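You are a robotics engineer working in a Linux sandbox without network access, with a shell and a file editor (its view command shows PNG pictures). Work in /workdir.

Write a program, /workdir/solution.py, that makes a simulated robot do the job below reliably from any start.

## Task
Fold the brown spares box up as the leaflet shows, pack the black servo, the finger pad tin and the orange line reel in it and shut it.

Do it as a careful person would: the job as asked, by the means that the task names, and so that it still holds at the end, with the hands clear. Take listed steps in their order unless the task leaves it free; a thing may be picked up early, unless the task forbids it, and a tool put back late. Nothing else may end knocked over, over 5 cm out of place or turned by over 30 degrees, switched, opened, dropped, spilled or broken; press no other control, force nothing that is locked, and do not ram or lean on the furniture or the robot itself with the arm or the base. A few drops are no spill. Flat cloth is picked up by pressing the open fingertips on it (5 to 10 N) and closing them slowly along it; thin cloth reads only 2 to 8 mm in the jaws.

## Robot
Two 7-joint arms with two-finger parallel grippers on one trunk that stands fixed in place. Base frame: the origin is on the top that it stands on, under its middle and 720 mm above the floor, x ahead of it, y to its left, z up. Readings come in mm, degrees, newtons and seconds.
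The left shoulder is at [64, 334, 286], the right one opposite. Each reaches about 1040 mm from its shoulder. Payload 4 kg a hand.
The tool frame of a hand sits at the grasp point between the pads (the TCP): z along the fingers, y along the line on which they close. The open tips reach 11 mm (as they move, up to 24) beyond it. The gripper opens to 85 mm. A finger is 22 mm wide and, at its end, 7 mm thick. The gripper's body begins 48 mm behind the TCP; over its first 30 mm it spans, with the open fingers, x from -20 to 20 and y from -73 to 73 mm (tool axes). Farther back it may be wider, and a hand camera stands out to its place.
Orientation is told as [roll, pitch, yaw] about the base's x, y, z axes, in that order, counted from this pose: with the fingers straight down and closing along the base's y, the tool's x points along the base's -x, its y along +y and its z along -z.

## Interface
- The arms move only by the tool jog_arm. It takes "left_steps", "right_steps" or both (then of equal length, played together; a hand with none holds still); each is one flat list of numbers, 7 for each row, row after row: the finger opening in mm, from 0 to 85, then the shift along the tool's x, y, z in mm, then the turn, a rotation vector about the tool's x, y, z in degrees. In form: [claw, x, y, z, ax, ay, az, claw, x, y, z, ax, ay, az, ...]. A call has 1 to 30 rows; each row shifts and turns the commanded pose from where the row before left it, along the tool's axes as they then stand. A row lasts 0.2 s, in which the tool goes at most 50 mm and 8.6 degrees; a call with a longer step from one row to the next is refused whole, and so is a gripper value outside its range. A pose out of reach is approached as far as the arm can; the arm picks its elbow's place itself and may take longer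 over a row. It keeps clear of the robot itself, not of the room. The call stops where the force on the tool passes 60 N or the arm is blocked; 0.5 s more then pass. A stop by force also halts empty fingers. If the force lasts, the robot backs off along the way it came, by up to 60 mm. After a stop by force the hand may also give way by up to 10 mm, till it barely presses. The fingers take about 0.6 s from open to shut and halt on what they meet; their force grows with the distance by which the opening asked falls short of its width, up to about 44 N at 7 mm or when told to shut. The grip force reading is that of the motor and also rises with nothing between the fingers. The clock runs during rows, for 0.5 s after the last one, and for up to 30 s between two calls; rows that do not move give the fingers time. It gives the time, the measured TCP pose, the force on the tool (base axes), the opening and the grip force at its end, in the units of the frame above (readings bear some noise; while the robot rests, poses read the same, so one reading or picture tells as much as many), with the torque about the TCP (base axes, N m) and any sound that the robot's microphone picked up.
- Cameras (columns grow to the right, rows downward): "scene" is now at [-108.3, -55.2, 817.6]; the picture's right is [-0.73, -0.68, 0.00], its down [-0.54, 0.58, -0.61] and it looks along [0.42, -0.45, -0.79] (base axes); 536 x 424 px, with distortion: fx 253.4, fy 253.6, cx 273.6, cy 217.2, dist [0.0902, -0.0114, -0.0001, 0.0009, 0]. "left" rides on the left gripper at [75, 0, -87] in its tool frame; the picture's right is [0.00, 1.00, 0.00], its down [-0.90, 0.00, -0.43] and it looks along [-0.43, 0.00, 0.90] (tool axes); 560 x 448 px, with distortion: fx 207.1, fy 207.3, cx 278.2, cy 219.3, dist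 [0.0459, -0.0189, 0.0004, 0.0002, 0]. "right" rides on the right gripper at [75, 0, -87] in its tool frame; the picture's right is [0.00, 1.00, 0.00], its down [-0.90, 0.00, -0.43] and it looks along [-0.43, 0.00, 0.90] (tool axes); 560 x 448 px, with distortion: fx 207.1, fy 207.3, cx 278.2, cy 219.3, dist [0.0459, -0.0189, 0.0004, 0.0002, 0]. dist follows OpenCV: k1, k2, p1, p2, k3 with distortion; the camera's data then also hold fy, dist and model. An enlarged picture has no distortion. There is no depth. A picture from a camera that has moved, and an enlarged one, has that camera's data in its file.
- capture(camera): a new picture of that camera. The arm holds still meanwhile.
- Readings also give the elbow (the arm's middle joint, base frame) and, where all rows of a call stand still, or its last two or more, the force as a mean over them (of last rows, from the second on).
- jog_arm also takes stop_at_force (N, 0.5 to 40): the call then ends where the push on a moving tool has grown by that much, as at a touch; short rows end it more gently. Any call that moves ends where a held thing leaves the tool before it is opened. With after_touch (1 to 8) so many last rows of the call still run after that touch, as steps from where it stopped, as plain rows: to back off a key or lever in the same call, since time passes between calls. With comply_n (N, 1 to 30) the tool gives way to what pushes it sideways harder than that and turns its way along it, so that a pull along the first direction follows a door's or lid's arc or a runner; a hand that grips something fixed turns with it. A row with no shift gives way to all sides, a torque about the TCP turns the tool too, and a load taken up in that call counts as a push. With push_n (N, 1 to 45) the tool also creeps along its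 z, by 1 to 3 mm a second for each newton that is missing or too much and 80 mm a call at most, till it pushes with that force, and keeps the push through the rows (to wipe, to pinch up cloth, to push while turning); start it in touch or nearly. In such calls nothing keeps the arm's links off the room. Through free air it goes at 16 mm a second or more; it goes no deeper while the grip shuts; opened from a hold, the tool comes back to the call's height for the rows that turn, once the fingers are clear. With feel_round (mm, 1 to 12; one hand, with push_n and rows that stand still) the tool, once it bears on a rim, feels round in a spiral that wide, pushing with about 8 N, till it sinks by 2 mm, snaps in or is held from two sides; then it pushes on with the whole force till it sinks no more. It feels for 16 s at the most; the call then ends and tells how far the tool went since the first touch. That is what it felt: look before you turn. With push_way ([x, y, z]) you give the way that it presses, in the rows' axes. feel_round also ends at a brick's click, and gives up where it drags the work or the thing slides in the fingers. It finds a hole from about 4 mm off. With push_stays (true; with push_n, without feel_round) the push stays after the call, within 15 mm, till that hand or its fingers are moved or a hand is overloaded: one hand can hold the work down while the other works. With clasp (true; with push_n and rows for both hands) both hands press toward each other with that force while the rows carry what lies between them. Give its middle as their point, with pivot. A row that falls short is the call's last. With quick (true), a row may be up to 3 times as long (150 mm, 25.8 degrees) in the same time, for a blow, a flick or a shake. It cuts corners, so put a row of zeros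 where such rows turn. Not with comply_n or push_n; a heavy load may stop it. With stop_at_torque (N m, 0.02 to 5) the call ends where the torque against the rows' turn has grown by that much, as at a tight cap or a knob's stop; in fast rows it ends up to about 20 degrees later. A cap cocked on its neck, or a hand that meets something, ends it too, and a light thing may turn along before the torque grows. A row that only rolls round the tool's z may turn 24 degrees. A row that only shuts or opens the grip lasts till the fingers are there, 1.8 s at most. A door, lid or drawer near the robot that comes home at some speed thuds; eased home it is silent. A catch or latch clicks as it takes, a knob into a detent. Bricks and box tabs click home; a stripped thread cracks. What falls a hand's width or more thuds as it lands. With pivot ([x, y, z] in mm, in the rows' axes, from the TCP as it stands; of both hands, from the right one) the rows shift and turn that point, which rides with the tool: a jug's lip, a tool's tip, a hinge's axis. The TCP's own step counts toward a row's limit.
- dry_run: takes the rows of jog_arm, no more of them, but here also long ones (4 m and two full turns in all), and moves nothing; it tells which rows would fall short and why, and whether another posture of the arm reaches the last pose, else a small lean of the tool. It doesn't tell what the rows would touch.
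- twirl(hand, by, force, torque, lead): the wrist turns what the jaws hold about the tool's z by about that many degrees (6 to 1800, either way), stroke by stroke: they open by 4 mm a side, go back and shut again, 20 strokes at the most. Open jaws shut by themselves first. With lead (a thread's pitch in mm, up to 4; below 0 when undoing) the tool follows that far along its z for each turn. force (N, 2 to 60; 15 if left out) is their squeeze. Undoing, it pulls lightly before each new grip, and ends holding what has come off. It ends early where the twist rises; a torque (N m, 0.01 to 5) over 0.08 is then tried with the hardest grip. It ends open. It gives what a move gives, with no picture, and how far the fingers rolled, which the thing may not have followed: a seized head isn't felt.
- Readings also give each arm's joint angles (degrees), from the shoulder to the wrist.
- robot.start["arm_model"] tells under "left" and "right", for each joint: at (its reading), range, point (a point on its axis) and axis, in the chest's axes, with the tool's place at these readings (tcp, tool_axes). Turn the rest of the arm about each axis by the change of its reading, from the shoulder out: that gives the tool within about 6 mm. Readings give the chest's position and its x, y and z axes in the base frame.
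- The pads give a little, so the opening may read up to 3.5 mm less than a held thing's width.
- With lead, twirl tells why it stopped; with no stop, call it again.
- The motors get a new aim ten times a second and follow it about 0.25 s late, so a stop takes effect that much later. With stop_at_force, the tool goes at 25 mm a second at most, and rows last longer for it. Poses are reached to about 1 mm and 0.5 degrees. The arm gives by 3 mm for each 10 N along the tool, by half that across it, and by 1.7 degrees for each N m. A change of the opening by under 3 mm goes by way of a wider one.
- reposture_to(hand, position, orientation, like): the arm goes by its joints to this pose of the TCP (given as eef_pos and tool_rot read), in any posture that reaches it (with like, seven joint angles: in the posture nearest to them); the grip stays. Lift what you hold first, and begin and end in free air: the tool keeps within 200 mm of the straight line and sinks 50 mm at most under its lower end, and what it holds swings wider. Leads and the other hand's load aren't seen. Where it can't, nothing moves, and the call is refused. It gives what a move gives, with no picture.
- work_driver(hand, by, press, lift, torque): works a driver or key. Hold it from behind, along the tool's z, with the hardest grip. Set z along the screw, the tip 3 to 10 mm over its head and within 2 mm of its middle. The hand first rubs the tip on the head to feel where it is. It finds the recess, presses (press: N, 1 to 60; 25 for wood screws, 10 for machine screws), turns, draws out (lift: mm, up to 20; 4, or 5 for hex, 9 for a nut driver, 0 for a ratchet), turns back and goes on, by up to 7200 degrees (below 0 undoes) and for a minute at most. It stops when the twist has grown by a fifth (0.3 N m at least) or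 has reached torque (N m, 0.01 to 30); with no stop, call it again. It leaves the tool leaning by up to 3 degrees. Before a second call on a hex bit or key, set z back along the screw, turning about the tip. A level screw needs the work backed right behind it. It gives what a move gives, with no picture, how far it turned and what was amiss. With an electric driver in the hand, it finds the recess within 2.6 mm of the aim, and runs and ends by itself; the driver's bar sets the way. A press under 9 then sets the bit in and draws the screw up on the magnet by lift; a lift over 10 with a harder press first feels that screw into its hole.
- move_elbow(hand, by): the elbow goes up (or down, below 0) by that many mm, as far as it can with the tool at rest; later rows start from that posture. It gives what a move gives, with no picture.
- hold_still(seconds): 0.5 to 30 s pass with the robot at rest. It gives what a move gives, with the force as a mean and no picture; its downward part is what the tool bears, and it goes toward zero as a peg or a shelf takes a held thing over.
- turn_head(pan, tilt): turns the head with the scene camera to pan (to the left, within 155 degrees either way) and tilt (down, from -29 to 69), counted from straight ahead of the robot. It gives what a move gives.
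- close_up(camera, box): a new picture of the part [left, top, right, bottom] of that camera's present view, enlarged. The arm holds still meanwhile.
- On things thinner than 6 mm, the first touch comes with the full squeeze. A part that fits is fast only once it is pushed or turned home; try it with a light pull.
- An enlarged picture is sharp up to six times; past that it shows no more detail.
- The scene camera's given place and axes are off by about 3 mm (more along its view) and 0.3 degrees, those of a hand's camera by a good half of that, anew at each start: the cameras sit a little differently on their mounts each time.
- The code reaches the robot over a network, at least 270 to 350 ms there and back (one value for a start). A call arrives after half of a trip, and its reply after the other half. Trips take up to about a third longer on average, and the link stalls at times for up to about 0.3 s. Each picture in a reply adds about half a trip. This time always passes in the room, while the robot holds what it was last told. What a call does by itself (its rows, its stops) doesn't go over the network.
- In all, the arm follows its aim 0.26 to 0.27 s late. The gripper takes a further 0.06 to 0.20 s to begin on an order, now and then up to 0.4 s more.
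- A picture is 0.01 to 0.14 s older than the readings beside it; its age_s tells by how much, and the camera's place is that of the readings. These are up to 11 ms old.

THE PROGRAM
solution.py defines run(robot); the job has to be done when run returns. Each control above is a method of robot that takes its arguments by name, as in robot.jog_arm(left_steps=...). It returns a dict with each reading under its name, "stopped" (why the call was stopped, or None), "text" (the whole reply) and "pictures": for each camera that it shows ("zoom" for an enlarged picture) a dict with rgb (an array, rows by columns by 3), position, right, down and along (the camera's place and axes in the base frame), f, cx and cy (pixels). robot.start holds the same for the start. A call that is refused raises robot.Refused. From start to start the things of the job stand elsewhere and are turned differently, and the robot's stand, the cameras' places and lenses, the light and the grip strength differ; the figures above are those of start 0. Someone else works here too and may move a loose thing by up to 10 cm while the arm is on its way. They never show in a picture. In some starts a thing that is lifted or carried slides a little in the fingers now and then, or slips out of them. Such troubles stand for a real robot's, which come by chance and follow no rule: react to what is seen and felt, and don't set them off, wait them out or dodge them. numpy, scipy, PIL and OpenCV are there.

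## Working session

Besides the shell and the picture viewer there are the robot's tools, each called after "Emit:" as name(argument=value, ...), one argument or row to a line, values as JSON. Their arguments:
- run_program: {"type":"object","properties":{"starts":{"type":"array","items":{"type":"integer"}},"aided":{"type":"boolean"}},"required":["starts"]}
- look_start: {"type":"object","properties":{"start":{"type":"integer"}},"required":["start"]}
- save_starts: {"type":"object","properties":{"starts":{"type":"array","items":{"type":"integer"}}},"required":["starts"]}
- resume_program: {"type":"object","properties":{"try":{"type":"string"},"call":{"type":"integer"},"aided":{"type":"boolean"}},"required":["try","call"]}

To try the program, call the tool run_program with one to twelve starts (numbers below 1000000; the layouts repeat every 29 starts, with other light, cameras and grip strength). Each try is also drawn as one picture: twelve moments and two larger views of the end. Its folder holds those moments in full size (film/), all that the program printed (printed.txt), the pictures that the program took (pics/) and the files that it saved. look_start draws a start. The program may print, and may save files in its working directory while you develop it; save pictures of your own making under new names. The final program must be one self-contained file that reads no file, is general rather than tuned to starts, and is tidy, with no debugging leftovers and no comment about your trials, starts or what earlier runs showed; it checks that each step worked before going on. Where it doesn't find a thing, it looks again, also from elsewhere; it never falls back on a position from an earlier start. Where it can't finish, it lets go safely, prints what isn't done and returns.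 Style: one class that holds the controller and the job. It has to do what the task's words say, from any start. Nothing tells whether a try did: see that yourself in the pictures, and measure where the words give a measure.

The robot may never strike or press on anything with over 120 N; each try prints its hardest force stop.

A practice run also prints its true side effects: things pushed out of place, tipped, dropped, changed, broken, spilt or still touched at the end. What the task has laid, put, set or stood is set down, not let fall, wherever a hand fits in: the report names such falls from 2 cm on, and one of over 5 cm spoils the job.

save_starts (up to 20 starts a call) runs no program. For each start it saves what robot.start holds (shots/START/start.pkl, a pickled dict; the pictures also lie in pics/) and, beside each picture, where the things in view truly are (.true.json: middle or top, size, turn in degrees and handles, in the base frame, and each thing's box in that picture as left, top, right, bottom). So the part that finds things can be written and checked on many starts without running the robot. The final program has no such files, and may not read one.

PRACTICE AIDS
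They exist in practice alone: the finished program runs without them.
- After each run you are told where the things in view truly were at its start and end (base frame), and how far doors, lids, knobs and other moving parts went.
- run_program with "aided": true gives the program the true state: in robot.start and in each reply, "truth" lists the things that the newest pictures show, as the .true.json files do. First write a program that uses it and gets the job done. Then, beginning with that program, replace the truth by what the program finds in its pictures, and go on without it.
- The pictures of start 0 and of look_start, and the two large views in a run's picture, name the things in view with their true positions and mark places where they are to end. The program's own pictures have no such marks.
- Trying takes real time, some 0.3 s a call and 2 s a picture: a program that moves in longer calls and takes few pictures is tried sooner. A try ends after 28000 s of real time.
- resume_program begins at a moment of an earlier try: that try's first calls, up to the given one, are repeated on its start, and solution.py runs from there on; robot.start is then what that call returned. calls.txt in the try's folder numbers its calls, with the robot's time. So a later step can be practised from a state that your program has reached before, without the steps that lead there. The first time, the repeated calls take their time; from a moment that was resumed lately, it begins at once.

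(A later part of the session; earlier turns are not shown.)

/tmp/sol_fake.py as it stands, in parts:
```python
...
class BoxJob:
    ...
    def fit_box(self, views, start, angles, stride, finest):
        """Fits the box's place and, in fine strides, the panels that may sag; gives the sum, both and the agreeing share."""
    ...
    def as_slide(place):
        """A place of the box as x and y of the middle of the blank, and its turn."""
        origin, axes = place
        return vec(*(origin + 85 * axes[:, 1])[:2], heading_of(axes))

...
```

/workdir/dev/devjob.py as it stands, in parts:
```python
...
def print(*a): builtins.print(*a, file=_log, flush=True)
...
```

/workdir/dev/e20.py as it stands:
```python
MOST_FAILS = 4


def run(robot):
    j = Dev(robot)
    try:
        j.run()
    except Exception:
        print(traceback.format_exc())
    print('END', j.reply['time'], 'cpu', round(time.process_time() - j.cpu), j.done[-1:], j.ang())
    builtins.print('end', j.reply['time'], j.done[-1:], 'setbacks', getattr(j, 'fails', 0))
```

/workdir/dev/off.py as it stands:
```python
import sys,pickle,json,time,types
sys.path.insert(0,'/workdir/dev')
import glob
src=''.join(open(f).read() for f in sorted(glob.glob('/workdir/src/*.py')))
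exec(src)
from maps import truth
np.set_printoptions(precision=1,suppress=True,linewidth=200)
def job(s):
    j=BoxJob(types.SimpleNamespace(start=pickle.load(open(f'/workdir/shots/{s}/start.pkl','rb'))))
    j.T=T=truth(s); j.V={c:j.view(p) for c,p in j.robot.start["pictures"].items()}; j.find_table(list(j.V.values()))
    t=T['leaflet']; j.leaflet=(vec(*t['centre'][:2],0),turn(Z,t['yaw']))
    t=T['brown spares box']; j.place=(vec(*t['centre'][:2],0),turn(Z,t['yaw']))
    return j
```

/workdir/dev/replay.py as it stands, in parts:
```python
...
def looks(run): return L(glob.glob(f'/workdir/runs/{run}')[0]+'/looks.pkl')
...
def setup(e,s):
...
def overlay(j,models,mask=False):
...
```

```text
truly, at the start (base frame, mm): brown spares box middle [259.0, 289.0, 2.0], turned 17.0 degrees; black servo middle [91.0, -174.0, 10.0], turned -64.0 degrees; brown spares box inside top [258.0, 291.0, 3.0], turned 17.0 degrees; finger pad tin middle [96.0, 142.0, 10.0], turned 12.0 degrees; orange line reel middle [238.0, -94.0, 10.0], turned 108.0 degrees; leaflet middle [530.0, 357.0, 133.0], turned -88.0 degrees; brown spares box right lid wing middle [288.0, 551.0, 2.0], turned to 0.0 degrees (shut 90.0, open 0.0); brown spares box inner wall middle [311.0, 121.0, 2.0], turned to 0.0 degrees (shut 90.0, open 0.0); brown spares box right back ear middle [333.0, 439.0, 2.0], turned to 0.0 degrees (shut 90.0, open 0.0); brown spares box wall top middle [303.0, 147.0, 2.0], turned to -0.0 degrees (shut 90.0, open 0.0); brown spares box front wall middle [295.0, 173.0, 2.0], turned to -0.0 degrees (shut 90.0, open 0.0); brown spares box right front ear middle [406.0, 207.0, 2.0], turned to -0.0 degrees (shut 90.0, open 0.0); brown spares box left front ear middle [185.0,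 138.0, 2.0], turned to -0.0 degrees (shut 90.0, open 0.0); brown spares box right side middle [370.0, 324.0, 2.0], turned to 0.0 degrees (shut 90.0, open 0.0); brown spares box lid middle [188.0, 516.0, 2.0], turned to 0.0 degrees (shut 90.0, open 0.0); brown spares box back wall middle [223.0, 405.0, 2.0], turned to -0.0 degrees (shut 90.0, open 0.0)
truly, at the end (base frame, mm): brown spares box wall top middle [412.0, -159.0, 51.0], turned to 87.0 degrees (shut 90.0, open 0.0); leaflet middle [530.0, 357.0, 133.0], turned -88.0 degrees; brown spares box front wall middle [413.0, -162.0, 26.0], turned to 89.4 degrees (shut 90.0, open 0.0); brown spares box inner wall middle [411.0, -156.0, 27.0], turned to 92.1 degrees (shut 90.0, open 0.0); brown spares box left side middle [293.0, -105.0, 26.0], turned to 89.5 degrees (shut 90.0, open 0.0); brown spares box lid middle [376.0, -66.0, 47.0], turned to 93.5 degrees (shut 90.0, open 0.0); brown spares box right side middle [464.0, -39.0, 26.0], turned to 89.7 degrees (shut 90.0, open 0.0); brown spares box back wall middle [343.0, 18.0, 26.0], turned to 88.6 degrees (shut 90.0, open 0.0)
truly, parts that move: brown spares box right lid wing turns from 90 (shut) to 0 (open) degrees: 0 at the start, 0 to 172 on the way, 98.6 at the end; brown spares box inner wall turns from 90 (shut) to 0 (open) degrees: 0 at the start, 0 to 109.4 on the way, 92.1 at the end; brown spares box right back ear turns from 90 (shut) to 0 (open) degrees: 0 at the start, -71.7 to 154.3 on the way, 89.5 at the end; brown spares box wall top turns from 90 (shut) to 0 (open) degrees: -0 at the start, -0 to 96.9 on the way, 87 at the end; brown spares box front wall turns from 90 (shut) to 0 (open) degrees: -0 at the start, -0.1 to 91.2 on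 the way, 89.4 at the end; brown spares box right front ear turns from 90 (shut) to 0 (open) degrees: -0 at the start, -64.6 to 164.5 on the way, 89.6 at the end; brown spares box left front ear turns from 90 (shut) to 0 (open) degrees: -0 at the start, -78.4 to 150.5 on the way, 89.6 at the end; brown spares box right side turns from 90 (shut) to 0 (open) degrees: 0 at the start, 0 to 159 on the way, 89.7 at the end
end 789.0 ['lid'] setbacks 0.4

start 18: the program ran to its end; ended at 776 s after 324 calls; force stops 0; side effects: none; picture: runs/073_start18/film.png
truly, at the start (base frame, mm): brown spares box middle [292.0, -342.0, 2.0], turned 22.0 degrees; black servo middle [387.0, -595.0, 10.0], turned 102.0 degrees; brown spares box inside top [292.0, -340.0, 3.0], turned 22.0 degrees; finger pad tin middle [467.0, -653.0, 10.0], turned 157.0 degrees; orange line reel middle [569.0, -484.0, 10.0], turned -138.0 degrees; leaflet middle [488.0, -65.0, 133.0], turned -46.0 degrees; brown spares box right lid wing middle [298.0, -79.0, 2.0], turned to 0.0 degrees (shut 90.0, open 0.0); brown spares box right back ear middle [353.0, -186.0, 2.0], turned to 0.0 degrees (shut 90.0, open 0.0); brown spares box lid middle [202.0, -123.0, 2.0], turned to 0.0 degrees (shut 90.0, open 0.0); brown spares box lid flap middle [159.0, -19.0, 2.0], turned to 0.0 degrees (shut 90.0, open 0.0); brown spares box back wall middle [246.0, -230.0, 2.0], turned to -0.0 degrees (shut 90.0, open 0.0); brown spares box right side middle [400.0, -297.0, 2.0], turned to 0.0 degrees (shut 90.0, open 0.0); brown spares box left front ear middle [232.0, -499.0, 2.0], turned to -0.0 degrees (shut 90.0, open 0.0); brown spares box left lid wing middle [102.0, -160.0, 2.0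], turned to 0.0 degrees (shut 90.0, open 0.0); brown spares box inner wall middle [360.0, -505.0, 2.0], turned to 0.0 degrees (shut 90.0, open 0.0); brown spares box wall top middle [349.0, -480.0, 2.0], turned to -0.0 degrees (shut 90.0, open 0.0)
truly, at the end (base frame, mm): brown spares box middle [384.0, -338.0, 2.0], turned 51.0 degrees; brown spares box left side middle [326.0, -409.0, 26.0], turned to 89.6 degrees (shut 90.0, open 0.0); brown spares box wall top middle [457.0, -397.0, 51.0], turned to 87.6 degrees (shut 90.0, open 0.0); brown spares box inner wall middle [454.0, -394.0, 27.0], turned to 91.6 degrees (shut 90.0, open 0.0); leaflet middle [488.0, -65.0, 133.0], turned -46.0 degrees; brown spares box back wall middle [309.0, -276.0, 26.0], turned to 87.6 degrees (shut 90.0, open 0.0); brown spares box lid middle [379.0, -333.0, 47.0], turned to 94.5 degrees (shut 90.0, open 0.0); brown spares box right side middle [442.0, -267.0, 26.0], turned to 89.6 degrees (shut 90.0, open 0.0)
truly, parts that move: brown spares box right lid wing turns from 90 (shut) to 0 (open) degrees: 0 at the start, 0 to 172 on the way, 98.7 at the end; brown spares box right back ear turns from 90 (shut) to 0 (open) degrees: 0 at the start, -76.9 to 148.7 on the way, 89.4 at the end; brown spares box lid turns from 90 (shut) to 0 (open) degrees: 0 at the start, -5.3 to 94.5 on the way, 94.5 at the end; brown spares box lid flap turns from 90 (shut) to 0 (open) degrees: 0 at the start, 0 to 112 on the way, 85.3 at the end; brown spares box back wall turns from 90 (shut) to 0 (open) degrees: -0 at the start, -1.3 to 90.5 on the way, 87.6 at the end; brown spares box right side turns from 90 (shut) to 0 (open) degrees: 0 at the start, 0 to 160.7 on the way, 89.6 at the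 end; brown spares box left front ear turns from 90 (shut) to 0 (open) degrees: -0 at the start, -52.2 to 150.8 on the way, 89.6 at the end; brown spares box left lid wing turns from 90 (shut) to 0 (open) degrees: 0 at the start, 0 to 172 on the way, 95.5 at the end
end 775.8 ['lid'] setbacks 0.8

start 22: the program ran to its end; ended at 722 s after 289 calls; force stops 0; side effects: none; picture: runs/073_start22/film.png
truly, at the start (base frame, mm): brown spares box middle [302.0, -366.0, 2.0], turned 64.0 degrees; black servo middle [438.0, -623.0, 10.0], turned 22.0 degrees; brown spares box inside top [300.0, -366.0, 3.0], turned 64.0 degrees; finger pad tin middle [540.0, -514.0, 10.0], turned -79.0 degrees; orange line reel middle [651.0, -454.0, 10.0], turned 101.0 degrees; brown spares box right front ear middle [463.0, -317.0, 2.0], turned to -0.0 degrees (shut 90.0, open 0.0); leaflet middle [569.0, -141.0, 133.0], turned -48.0 degrees; brown spares box wall top middle [436.0, -433.0, 2.0], turned to -0.0 degrees (shut 90.0, open 0.0); brown spares box inner wall middle [460.0, -445.0, 2.0], turned to 0.0 degrees (shut 90.0, open 0.0); brown spares box front wall middle [411.0, -420.0, 2.0], turned to -0.0 degrees (shut 90.0, open 0.0); brown spares box right side middle [354.0, -262.0, 2.0], turned to 0.0 degrees (shut 90.0, open 0.0); brown spares box left front ear middle [360.0, -525.0, 2.0], turned to -0.0 degrees (shut 90.0, open 0.0); brown spares box left side middle [250.0, -470.0, 2.0], turned to 0.0 degrees (shut 90.0, open 0.0); brown spares box right back ear middle [245.0, -209.0, 2.0], turned to 0.0 degrees (shut 90.0, open 0.0); brown spares box back wall middle [193.0, -312.0, 2.0], turned to -0.0 degrees (shut 90.0, open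 0.0); tape roll middle [330.0, 259.0, 562.0], turned -45.0 degrees
truly, at the end (base frame, mm): brown spares box middle [257.0, -358.0, 2.0], turned 13.0 degrees; brown spares box wall top middle [278.0, -449.0, 51.0], turned to 86.7 degrees (shut 90.0, open 0.0); brown spares box front wall middle [279.0, -452.0, 26.0], turned to 89.4 degrees (shut 90.0, open 0.0); brown spares box inner wall middle [277.0, -445.0, 27.0], turned to 92.4 degrees (shut 90.0, open 0.0); brown spares box lid flap middle [276.0, -441.0, 29.0], turned to 86.7 degrees (shut 90.0, open 0.0); brown spares box back wall middle [236.0, -262.0, 26.0], turned to 87.5 degrees (shut 90.0, open 0.0); brown spares box right side middle [347.0, -337.0, 26.0], turned to 89.3 degrees (shut 90.0, open 0.0); brown spares box lid middle [256.0, -351.0, 50.0], turned to 93.0 degrees (shut 90.0, open 0.0); brown spares box left lid wing middle [175.0, -372.0, 31.0], turned to 100.3 degrees (shut 90.0, open 0.0); brown spares box left side middle [168.0, -378.0, 26.0], turned to 89.3 degrees (shut 90.0, open 0.0); leaflet middle [569.0, -141.0, 133.0], turned -48.0 degrees
truly, parts that move: brown spares box right front ear turns from 90 (shut) to 0 (open) degrees: -0 at the start, -77.7 to 151.1 on the way, 89.6 at the end; brown spares box wall top turns from 90 (shut) to 0 (open) degrees: -0 at the start, -0 to 96.1 on the way, 86.7 at the end; brown spares box inner wall turns from 90 (shut) to 0 (open) degrees: 0 at the start, 0 to 108.3 on the way, 92.4 at the end; brown spares box front wall turns from 90 (shut) to 0 (open) degrees: -0 at the start, -0.1 to 90.9 on the way, 89.4 at the end; brown spares box right side turns from 90 (shut) to 0 (open) degrees: 0 at the start, 0 to 161 on the way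, 89.3 at the end; brown spares box left front ear turns from 90 (shut) to 0 (open) degrees: -0 at the start, -77.4 to 149.9 on the way, 89.6 at the end; brown spares box left side turns from 90 (shut) to 0 (open) degrees: 0 at the start, 0 to 160.9 on the way, 89.3 at the end; brown spares box right back ear turns from 90 (shut) to 0 (open) degrees: 0 at the start, -77.7 to 150.7 on the way, 89.5 at the end
end 721.6 ['lid'] setbacks 0
```

```bash
cd /workdir; sed -i 's/MOST_FAILS = 4/MOST_FAILS = 8/' dev/e20.py; for s in 49 29; do echo == $s; sed -n '/STEP FW/,$p' runs/073_start$s/log.txt | cut -c1-190 | head -64; done
```

```text
== 49
181 458 STEP FW 29 right at [   0. -222.] 90 [0, -1] hold [15. 85.] -180 [0, 12]
182 462   . down: r tip[   1.6 -221.6   -0.1] e[ 1 -1  3] F[-1 -2  6] l tip[12.5 79.4  2.3] e[ 0  3 12] F[ 0  0 37] |  
183 464   . push: r tip[   1.6 -209.5   -0.4] e[ 1 -7 -1] F[  0 -10   4] l tip[12.6 79.3  2.2] e[ 1  7 13] F[-2  7 41] |  
184 468   . pried: r tip[   1.5 -201.    28.4] e[  1 -11  -1] F[  1 -15   5] l tip[12.5 79.4  2.2] e[ 1  7 13] F[-1  8 40] | WT16 IW18 
185 474   . lifted: r tip[   1.8 -163.7   62.3] e[ 2 -2  0] F[-1 -3  1] l tip[12.6 79.3  2.3] e[ 2  6 12] F[-1  5 38] | FW16 WT47 
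186 480   . upright: r tip[   1.8 -155.5   33.7] e[ 1 -4  0] F[ 1 -6  2] l tip[12.6 79.2  2.3] e[ 2  6 12] F[ 0  7 38] | FW13 WT66 
187 485   . rolled: r tip[  2.6 -68.   66.1] e[ 2 -1  2] F[-1 -3  3] l tip[12.7 79.1  2.3] e[ 2  6 12] F[ 0  6 38] | RFE102 FW91 WT57 IW13 LFE114 LS75 
188 490   . opened: r tip[  3.4 -93.4  48.1] e[3 5 9] F[-1  2 11] w65.7/4.4 l tip[12.8 79.3  2.4] e[ 2  6 12] F[-1  7 38] | RFE97 RS88 WT77 IW19 LFE124 LS91 
191 495   . astride: r tip[  2.8 -84.1  11.4] e[3 2 6] F[ 1 -1  7] w57.2/6.0 | RFE89 FW80 WT87 LFE107 
194 504   . pinched 53.2: r tip[  3.  -89.3  11.6] e[3 1 3] F[-1  0  4] | FW77 IW17 LFE102 
195 505   . rocked 53.2: r tip[  3.2 -90.   11.8] e[3 2 3] F[1 1 4] | FW72 WT89 LFE95 LS88 
196 507   . rocked 52.7: r tip[  2.9 -90.2  11.8] e[3 1 3] F[ 0 -1  5] | RFE96 FW79 IW15 LFE104 LS90 
197 508   . rocked 52.7: r tip[  3.  -90.7  12.2] e[3 2 4] F[-1  1  4] | RFE88 FW72 LFE95 LS88 
198 509   . rocked 52.3: r tip[  3.  -90.8  12.2] e[3 1 4] F[-1 -1  5] | RFE96 FW79 LFE103 LS90 
199 511   . rocked 52.7: r tip[  3.1 -91.5  11.9] e[3 1 4] F[0 0 4] | RFE88 FW70 LFE93 
200 512   . rocked 52.5: r tip[  3.  -90.4  11.7] e[3 1 3] F[ 0 -1  5] | RFE97 RS90 FW79 LFE103 
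201 514   . let go: r tip[  2.9 -89.2  11.7] e[3 1 4] F[ 1 -1  5] w52.5/2.1 |  
202 STOP jog_arm stopped in row 3 (right hand): the held thing left the tool; the commanded pose is now the measured one
203 STOP jog_arm stopped in row 3 (right hand): the held thing left the tool; the commanded pose is now the measured one
207 526   . top: r tip[   2.1 -100.    28.7] e[ 1 -3 -3] F[ 1 -1  3] | RFE88 RS86 FW25 WT70 IW11 LFE87 LS70 
210 529   box [335.7 362.8 -34.7] moved 1.5 err [ 0.7 -0.1] 0.3 WT43/52 IW23/8
  elbow right 67 45.4 19.4
217 545   box [336.2 363.3 -34.7] moved 0.7 err [0.8 0.5] -0.0 WT43/52 IW20/8
217 545   . done front wall: | FW39 WT52 IW8 
   in fold
217 545   . setback: the front wall did not stay folded: |  
223 565   box [333.2 364.3 -35.9] moved 4.9 WIDE err [-4.1 -0.3] -1.3 LS80/70 FW48/39 IW20/8
223 PLAN [300, 305, -8]FW,RLW,LLW,LF,BW,lid cpu 133
223 565 SLIDE left 7 at [ 91.5 -43.9  49.5] z [ 0.   0.2 -1. ]
  elbow left 41 -35.8 -23.5
229 594   box [329.2 360.3 -34.4] moved 7.2 err [-2.8 -5.9] 0.6 LS87/70 FW50/39 IW20/8
235 607   box [301.2 304.1  -8.4] moved 1.2 err [-1.2 -5.2] -0.4 LS84/70 FW50/40 IW20/8
241 621   box [304.2 305.6  -8.6] moved 3.4 err [ 1.2 -3.3] -0.6 LS86/70 WT40/52 IW18/8
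241 621 STEP FW 28 right at [   0. -222.] 90 [0, -1] hold [-7. 87.] 46 [20, 16]
243 634   . upright: r tip[  -0.7 -116.3   49.8] e[-1 -3 -4] F[ 0 -2  0] l tip[-14.4  79.5   6.8] e[ 3  0 11] F[ 3 -2 32] | FW76 
244 636   . rolled: r tip[ -0.5 -73.1  59.1] e[ 0 -5 -3] F[ 0 -3  5] l tip[-14.5  79.6   6.8] e[ 3  0 11] F[ 1 -2 33] | RFE106 FW91 WT66 IW10 LFE118 LS79 
245 641   . opened: r tip[ -0.7 -95.   46.6] e[0 5 7] F[-1  5 13] w66.8/6.6 l tip[-14.5  79.6   6.8] e[ 3  0 11] F[ 1 -2 32] | RFE90 RS88 FW84 WT86 IW16 LS92 
248 STOP jog_arm stopped in row 5 (right hand): the held thing left the tool; the commanded pose is now the measured one
249 648   . astride: r tip[ -0.2 -83.9   9.9] e[0 3 5] F[ 0  2 10] w49.2/4.7 | RS90 FW81 WT91 LFE99 | box [-1.  4.] 0.6  
252 656   . pinched 48.5: r tip[ -0.4 -87.7  10.3] e[0 4 3] F[0 3 6] | FW79 LFE89 LS90 
253 657   . rocked 48.5: r tip[ -0.4 -88.7  10.8] e[-1  4  3] F[-1  4  6] | FW74 
254 658   . rocked 50.4: r tip[  0.2 -92.6  11.2] e[0 0 3] F[ 0 -4  7] | WT87 IW24 
255 660   . rocked 49.9: r tip[  0.3 -89.4  10.8] e[0 4 3] F[-1  3  5] | RFE88 FW71 WT91 IW18 
256 661   . rocked 51.3: r tip[  0.6 -90.8  11.8] e[1 2 3] F[ 0 -1  8] | RFE97 FW76 LFE96 
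257 662   . rocked 49.9: r tip[  0.6 -90.5  10.8] e[1 3 3] F[0 1 4] | RFE88 FW70 LFE88 
258 664   . rocked 50.7: r tip[  1.  -93.3  11.4] e[ 1 -1  3] F[ 0 -5  8] | RFE101 FW73 WT87 IW23 LFE97 
259 665   . let go: r tip[  0.9 -90.8  11. ] e[1 3 3] F[2 1 7] w50.7/4.1 | RFE99 WT90 IW18 
260 STOP jog_arm stopped in row 6 (right hand): the held thing left the tool; the commanded pose is now the measured one
264 676   . top: r tip[  -0.8 -100.3   33.7] e[0 0 0] F[ 1 -1  3] | RFE88 RS86 FW30 WT60 IW10 LFE87 LS70 
267 678   box [303.7 307.6  -8.5] moved 2.1 err [ 0.5 -0.4] -0.5 IW18/9
  elbow right 50 -33.7 -14.2
274 694   box [304.2 307.1  -8.5] moved 0.7 err [ 1.1 -0.9] -0.3 IW20/9
274 694   . done front wall: | FW40 WT53 
   in fold
274 694   . setback: the front wall did not stay folded: |  
Not finished, as too many setbacks. Not folded: front wall, right lid wing, left lid wing, lid flap, back wall, lid. Not packed: black servo, finger pad tin, orange line reel.
END 707.6 cpu 156 ['left back ear'] 
== 29
141 339 STEP FW 22 right at [ -12. -222.] -90 [6, -1] hold [-5. 72.] 176 [24, 16]
142 343   . down: r tip[ -13.8 -218.9    0.3] e[ 1 -1  4] F[ 0 -1  3] l tip[-14.2  66.6   7. ] e[-6 -3 28] F[ 6  5 27] |  
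143 345   . push: r tip[ -14.2 -209.8    0.2] e[ 1 -8  6] F[ -1 -12   3] l tip[-14.3  66.5   7.1] e[-11  -1  30] F[ 1  5 27] |  
144 349   . pried: r tip[ -14.3 -200.2   30.1] e[ 1 -9  8] F[  0 -14   5] l tip[-14.4  66.7   7.1] e[-11   0  30] F[ 0  7 28] | WT17 IW19 
145 355   . lifted: r tip[ -13.6 -164.    61.7] e[ 2 -2  1] F[ 0 -3  1] l tip[-14.4  66.7   7.1] e[-10  -3  30] F[ 0  5 26] | WT44 FW19 
146 362   . upright: r tip[ -13.3 -156.3   35.9] e[ 2 -4  4] F[ 0 -6  1] l tip[-14.5  66.7   7.1] e[-10  -3  30] F[ 2  5 27] | WT54 IW16 
147 366   . rolled: r tip[-13.8 -67.   67.1] e[ 1 -1  3] F[-1 -2  1] l tip[-14.5  66.6   7.1] e[-10  -3  30] F[ 1  4 27] | LFE96 RFE97 FW91 
148 371   . opened: r tip[-13.3 -95.   42.5] e[2 2 2] F[1 1 4] w65.3/2.2 l tip[-14.5  66.6   7.1] e[-10  -3  30] F[ 1  4 26] | LS89 LFE89 RS89 RFE89 WT88 IW23 FW86 
151 STOP jog_arm stopped in row 3 (right hand): the held thing left the tool; the commanded pose is now the measured one
152 STOP jog_arm stopped in row 3 (right hand): the held thing left the tool; the commanded pose is now the measured one
153 STOP jog_arm stopped in row 3 (right hand): the held thing left the tool; the commanded pose is now the measured one
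   in slip_to < pinch_front < roll_front < fold
153 378   . setback: a move ended early (stopped in row 3 (right hand): the held thing left the tool; the commanded pose is now the measured one): | WT97 IW48 FW89 | box [ 0. -4.] 0.1 1 
158 381   box [ 388.1 -401.5   75.9] moved 3.5 err [-2.3  1.9] -0.1 LBE90/79
158 PLAN [405, -408, 61]FW,RLW,LLW,LF [314, -287, 56]BW,lid cpu 68
158 381 SLIDE right 4 at [ 91.5 -45.   50.2] z [ 0.  0. -1.]
161 409   box [ 389.6 -401.    75.8] moved 1.6 err [-1.7  0.6] -0.2 LBE90/79
167 421   box [ 405.1 -409.1   60.6] moved 1.7 err [-1.1  0.1] -0.4 LBE90/79
172 435   box [ 403.1 -405.1   61.1] moved 4.7 err [2.2 3.8] 0.1 
172 435 STEP FW 24 right at [ -12. -222.] -90 [6, -1] hold [-6. 87.] -3 [23, 16]
174 449   . upright: r tip[ -16.4 -153.3   33. ] e[-2  0  1] F[-1 -1  0] l tip[-14.   80.7   6.7] e[-4 -5 28] F[ 3  5 28] | LS85 LFE84 RS85 RFE87 WT55 IW22 FW50 | box [-4. -5.] -0.1  
175 454   . rolled: r tip[-16.2 -67.7  64.1] e[-1  0  0] F[0 0 0] l tip[-14.1  80.5   6.7] e[-4 -5 28] F[ 4  5 28] | LFE86 WT70 IW27 FW70 | box [-3. -6.] -0.1  
176 458   . opened: r tip[-16.3 -99.4  42.1] e[-1 -1  1] F[ 0 -1  4] w65.4/2.2 l tip[-14.1  80.3   6.7] e[-4 -5 28] F[ 3  5 28] | LFE84 WT79 FW32 | box [-3. -6.] -0.1  
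179 464   . astride: r tip[ -15.7 -111.4   27. ] e[ -1 -24  22] F[ -2 -26  22] w39.5/17.1 | LS92 LFE87 RS91 RFE89 WT122 IW5 FW19 | box [-3. -4.] -0.1  
180 STOP jog_arm stopped in row 3 (left hand): the force on the tool passed its limit at 60 N (the readings are from after the 
   in must_move < pinch_front < roll_front < fold
180 465   . setback: a move ended early (stopped in row 3 (left hand): the force on the tool passed its limit at 60 N (the readings are from after the stop); the commanded pose is now the me
   in must_move < lift_off
181 468   . setback: a move ended early (out of reach): | LFE84 RFE88 WT73 IW21 FW23 | box [-4.  2.] -0.1  
187 472   box [ 399.1 -403.1   61.9] moved 5.2 err [5.3 2.5] 0.9 WT12/73 IW80/21
187 PLAN [399, -403, 62]FW,RLW,LLW,LF [311, -290, 57]BW,lid cpu 97
191 497   box [ 400.1 -403.1   62.2] moved 1.2 err [6.2 1.7] 1.2 LBE90/78 WT12/73 IW79/21
191 497 STEP FW 21 right at [  -5. -222.] -90 [-12, -1] hold [-6. 87.] -3 [23, 16]
193 511   . upright: r tip[  -1.  -154.8   33.8] e[-1 -2  1] F[-1  1  0] l tip[-13.8  80.6   6.8] e[-4 -5 28] F[ 4  5 27] |  | box [-6. -2.] -1.2  
194 515   . rolled: r tip[ -0.7 -67.2  65. ] e[-1  0  0] F[ 1 -1 -1] l tip[-13.8  80.5   6.8] e[-4 -5 28] F[ 2  5 27] | FW28 | box [-6. -2.] -1.2  
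195 520   . opened: r tip[ -1.3 -98.6  42.6] e[-1 -1  1] F[ 0 -1  1] w64.5/0.1 l tip[-14.   80.4   6.8] e[-4 -5 28] F[ 3  2 27] | WT59 IW17 FW15 | box [-7. -2.] -1.2  
198 524   . astride: r tip[ -1.6 -87.    7. ] e[-1 -1  2] F[0 0 2] w33.8/0.6 |  | box [-7. -2.] -1.2  
201 529   . pinched 0.0: r tip[ -1.1 -92.9   8.2] e[-1 -1  1] F[-1  0  0] | FW17 | box [-7. -2.] -1.2  
202 530   . rocked 0.0: r tip[ -1.1 -94.2   8.1] e[-1 -1  1] F[1 0 1] | FW14 | box [-7. -2.] -1.2  
203 531   . rocked 0.0: r tip[ -0.9 -94.1   7.5] e[-1 -1  0] F[0 0 1] | FW17 | box [-7. -2.] -1.2  
204 533   . let go: r tip[ -0.5 -95.7   9.9] e[ 0 -1  1] F[1 0 0] w44.3/0.1 | WT56 FW11 | box [-7. -2.] -1.2  
208 543   . top: r tip[ -0.7 -87.5  37. ] e[0 0 2] F[0 0 0] | FW17 | box [-7. -2.] -1.2  
211 545   box [ 392.6 -402.6   61.2] moved 8.1 err [1.5 8.5] 0.2 LBE90/78
  elbow right 48 38.5 22.6
218 560   box [ 402.1 -407.6   61.6] moved 10.8 err [ 2.3 -2.3] 0.1 LBE90/78 WT2/56 IW76/16
218 560   . done front wall: |  
   in fold
218 560   . setback: the front wall did not stay folded: |  
Not finished, as too many setbacks. Not folded: front wall, right lid wing, left lid wing, lid flap, back wall, lid. Not packed: black servo, finger pad tin, orange line reel.
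END 577.4 cpu 117 ['left back ear'] 
```

```bash
cd /workdir; cut -c1-200 runs/073_start13/log.txt | grep -vE "\. (down|push|pried|upright|over)"; for s in 54 53 1 3 14 15 17 18; do echo == $s; grep -E -B1 "setback" runs/073_start$s/log.txt | grep -v '^--' | cut -c1-170; done
```

```text
  elbow right 59 -69.2 -35.5
3 4.6 survey [218.  221.  -18.8] [509. 189.   0.] {'BS': array([  40., -210.]), 'FPT': array([ 140., -230.]), 'OLR': array([ 368., -126.])}
   leaflet error [ 0. -1.] 0.0
3 PLAN [218, 221, -19]RS [259, -99, 19]LS,RFE,RBE,LBE [317, -141, 50]LFE,FW,RLW,LLW,LF,BW [292, -103, 10]lid cpu 37
  elbow right 39 -36.9 -26.7
10 47   box [219.5 221.5 -18.8] moved 1.6 err [-0.5  0.8] 0.2 
10 47 STEP RS 19 left at [164.  -5.] 0 [1, -12] hold [-79.  -3.] 134 [-16, -6]
19 69   box [220.  216.5 -18.6] moved 5.0 err [-0.1 -1.3] 0.4 
19 69   . done right side: | RS85 RBE-38 RFE-38 
19 69 CARRY black servo [  40. -210.] 70
21 75   black servo [  43. -209.    0.] -22 err [-1.  2.] 0 tilt 0
25 86   black servo [  44.5 -212.5    0. ] -22 err [ 0.5 -1.5] 0 tilt 0
26 KEY left hand out of reach, approached as far as the arm can row 1 (row 1: the arm would meet the other arm; short by 4.0 mm and 0.0 degrees)
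26 89 CARRY black servo [  44.5 -212.5] 77
28 93   black servo [  43.5 -210.5    0. ] -22 err [-0.5  0.5] 0 tilt 0
   in check_grip < check_grip < carry < carry < park < clear_way < slide_to
31 100   . setback: the black servo is not in the hand: |  
   in find_box < find_box
38 107   . setback: the box was not seen: |  
   in find_box < find_box
44 113   . setback: the box was not seen: |  
   in find_box < find_box
50 120   . setback: the box was not seen: |  
   in find_box < find_box
56 126   . setback: the box was not seen: |  
  elbow left 42 43.8 27.4
Not finished, as too many setbacks. Not folded: left side, right front ear, left front ear, right back ear, left back ear, front wall, right lid wing, left lid wing, lid flap, back wall, lid. Not pack
END 137.0 cpu 50 ['right side'] 
== 54
   in must_move < slide < slide < slide_to
60 172   . setback: a move ended early (out of reach): |  
   in must_move < slide < slide < slide_to
330 822   . setback: a move ended early (out of reach): | RS90 BW26 
   in must_move < lift_off
331 823   . setback: a move ended early (out of reach): |  
== 53
   in check_grip < check_grip < carry < carry < park < clear_way < slide_to
35 93   . setback: the orange line reel is not in the hand: |  
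== 1
   in must_move < stand_back < shut_lid < fold
310 736   . setback: a move ended early (out of reach): |  
== 3
   in carry < carry < park < clear_way < slide_to
82 203   . setback: the fingers did not get round the black servo: |  
   in must_move < bring < bring < slide < slide < slide_to
110 257   . setback: a move ended early (out of reach): |  
   in must_move < bring < bring < take_up < take_up < fold_flap < fold
136 331   . setback: a move ended early (out of reach): |  
   in check_grip < check_grip < carry_to < carry < carry < pack
343 835   . setback: the finger pad tin is not in the hand: |  thud
   in take_up < take_up < shut_lid < fold
393 943   . setback: the hands cannot both reach the lid: |  
== 14
   in must_move < bring < bring < take_up < take_up < fold_flap < fold
16 55   . setback: a move ended early (out of reach): |  
== 15
   in check_grip < check_grip < carry_to < carry < carry < park < clear_way < slide_to
26 79   . setback: the orange line reel is not in the hand: |  
== 17
   in check_grip < check_grip < carry < carry < pack
270 620   . setback: the orange line reel is not in the hand: |  
== 18
   in check_grip < check_grip < carry < carry < park < clear_way < slide_to
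89 230   . setback: the finger pad tin is not in the hand: |  
   in check_grip < check_grip < carry_to < carry < carry < pack
242 559   . setback: the finger pad tin is not in the hand: |  
```

```bash
cd /workdir; cat > /tmp/c1.py <<'EOF'
import sys; sys.path.insert(0,'/workdir/dev')
from replay import *
E=[e for e in looks('073_start13') if e[1]=='box']
e=E[2]; j=setup(e,13); print(e[0],len(j.views),j.guesses, j.as_slide(j.place), j.as_slide(j.tp))
w,q,ang,ag=j.fit_box(j.views,j.as_slide(j.place),j.guesses[0],4,.5); print(w,q,ang,ag)
j.pics=j.pics[:3]; ms=[(q,ang,(0,255,255))]
cv2.imwrite('/tmp/m.png',np.vstack([overlay(j,ms),overlay(j,ms,True)]))
EOF
python /tmp/c1.py; grep -E "STEP|done|over|swept|nudged" runs/073_start49/log.txt | cut -c1-170 | head -30
```

```text
38 4 [{'right side': 85, 'right front ear': -37, 'right back ear': -37}] [220.  216.5 -18.6] [220.7 218.4 -19. ]
1463.9178419597592 [221.  221.5 -19.4] {'right side': np.float64(85.0), 'right front ear': np.float64(-37.0), 'right back ear': np.float64(-37.0)} 0.4642597761780183
30 85 STEP RS 14 left at [164.  55.] 0 [1, -12] hold [-77.  56.] 135 [-12, -9]
36 104   . over 151.5: l tip[69.6 60.  21.2] e[ 6 -3 11] F[13  3 28] r tip[-72.2  58.5   2.3] e[-1  9 21] F[-4 -1 38] | RFE-34 RS150 RBE-34 
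37 105   . over 163.5: l tip[66.3 59.9 14. ] e[ 3 -3 10] F[ 6  2 27] r tip[-72.2  58.5   2.3] e[-1  9 21] F[-4  0 37] | RFE-79 RS161 RBE-79 
40 108   . done right side: | RFE-38 RS85 RBE-38 
45 117 STEP LS 11 right at [-164.   30.] 180 [-1, 0] hold [55. 36.] -2 [16, 15]
50 134   . over 150.2: r tip[-72.3  29.3  20. ] e[-8  3 13] F[-15  -3  27] l tip[47.6 30.5  4.9] e[ 4 -2 12] F[ 5 -1 37] | LFE-32 LS149 LBE-32 
51 136   . over 162.4: r tip[-69.2  29.4  13.2] e[-5  3 12] F[-11  -1  24] l tip[47.7 30.4  4.9] e[ 4 -2 12] F[ 6  0 37] | LFE-78 LS161 LBE-78 
54 138   . done left side: | LFE-38 LS85 LBE-38 
59 149 STEP RFE 8 right at [144. -98.] 176 [11, -6] hold [-48.  29.] -136 [-6, -13]
61 159   . swept: r tip[ 46.5 -57.6  10.5] e[-1 -1  2] F[ 0 -4  7] l tip[-45.   35.    4.5] e[ 0 -2  8] F[ 2 -1 28] | RFE155 RS94 
62 164   . nudged: r tip[102.5 -73.1  29.4] e[ 2 -1  0] F[ 4 -2  0] l tip[-45.   35.1   4.5] e[ 0 -2  8] F[-1  0 30] | RFE88 RS92 
66 168   . done right front ear: | RS85 
80 201 STEP LFE 26 right at [-144.  -98.] 4 [-11, -6] hold [ 6. 78.] 44 [14, 20]
82 211   . swept: r tip[-46.  -58.4  11.4] e[ 2 -1  3] F[ 1 -3  7] l tip[-0.8 70.6  6.5] e[1 1 8] F[ 0  1 29] | LFE153 LS94 
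83 216   . nudged: r tip[-101.6  -73.1   31.3] e[-2 -1  0] F[-3 -1  2] l tip[-0.8 70.6  6.5] e[1 1 8] F[ 0  0 29] | LFE87 LS92 
87 220   . done left front ear: | LS85 
91 227 STEP RBE 23 left at [143.  96.] 5 [5, 7] hold [  2. -71.] 0 [4, -3]
93 236   . swept: l tip[52.2 56.   6.8] e[0 0 0] F[0 0 2] r tip[ -0.4 -72.6   2.6] e[ 2  3 18] F[-2 -5 32] | RS92 RBE155 
94 242   . nudged: l tip[103.5  72.   28.8] e[3 1 0] F[ 5 -1  0] r tip[ -0.4 -72.3   2.6] e[ 2  4 18] F[-3 -5 31] | RBE88 
98 246   . done right back ear: | RS86 
116 282 STEP LBE 13 left at [-149.   93.] 176 [-2, 29] hold [ 47. -35.] -135 [5, -1]
118 292   . swept: l tip[-53.8  37.3  10.6] e[ 0 -1 -1] F[1 0 0] r tip[ 46.8 -38.1   2.5] e[ 1  4 19] F[ 0 -5 26] | LS78 LBE148 | box [-3.  3.] 0.1  
119 297   . nudged: l tip[-108.3   80.6   28.9] e[-6  7 -3] F[-20  13  -3] r tip[ 58.4 -39.2   2.6] e[13  3 20] F[11 -8 31] | LS92 LBE-140 | box [6. 0.] 2.1 1 
123 301   . done left back ear: | LS85 LBE-74 
142 348 STEP LBE 12 left at [-149.   93.] 176 [-2, 29] hold [ 47. -35.] -135 [5, -1]
145 361   . swept: l tip[-53.6  39.6   9.4] e[ 1  1 -2] F[1 0 0] r tip[ 43.8 -33.1   2.5] e[-1  8 19] F[-3  2 25] | RLW1 LS81 LBE146 | box [-6. 11.] -1.7  
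146 366   . nudged: l tip[-102.9   73.3   30.5] e[-1  1 -1] F[-1 -1  0] r tip[ 37.7 -35.7   2.6] e[-7  6 19] F[-9 -1 27] | LS51 LBE13 | box [-20.  -3.] 9.3  
150 370   . done left back ear: |  
169 426 STEP LBE 29 left at [-146.   94.] 176 [-2, 19] hold [ 47. -35.] -135 [5, -1]
171 437   . swept: l tip[-54.   46.2   8.8] e[ 0 -1 -1] F[-1 -1  1] r tip[ 45.1 -37.    2.4] e[-2  5 20] F[-1 -4 30] | LS66 LBE152 | box [1. 4.] -0.1  
```

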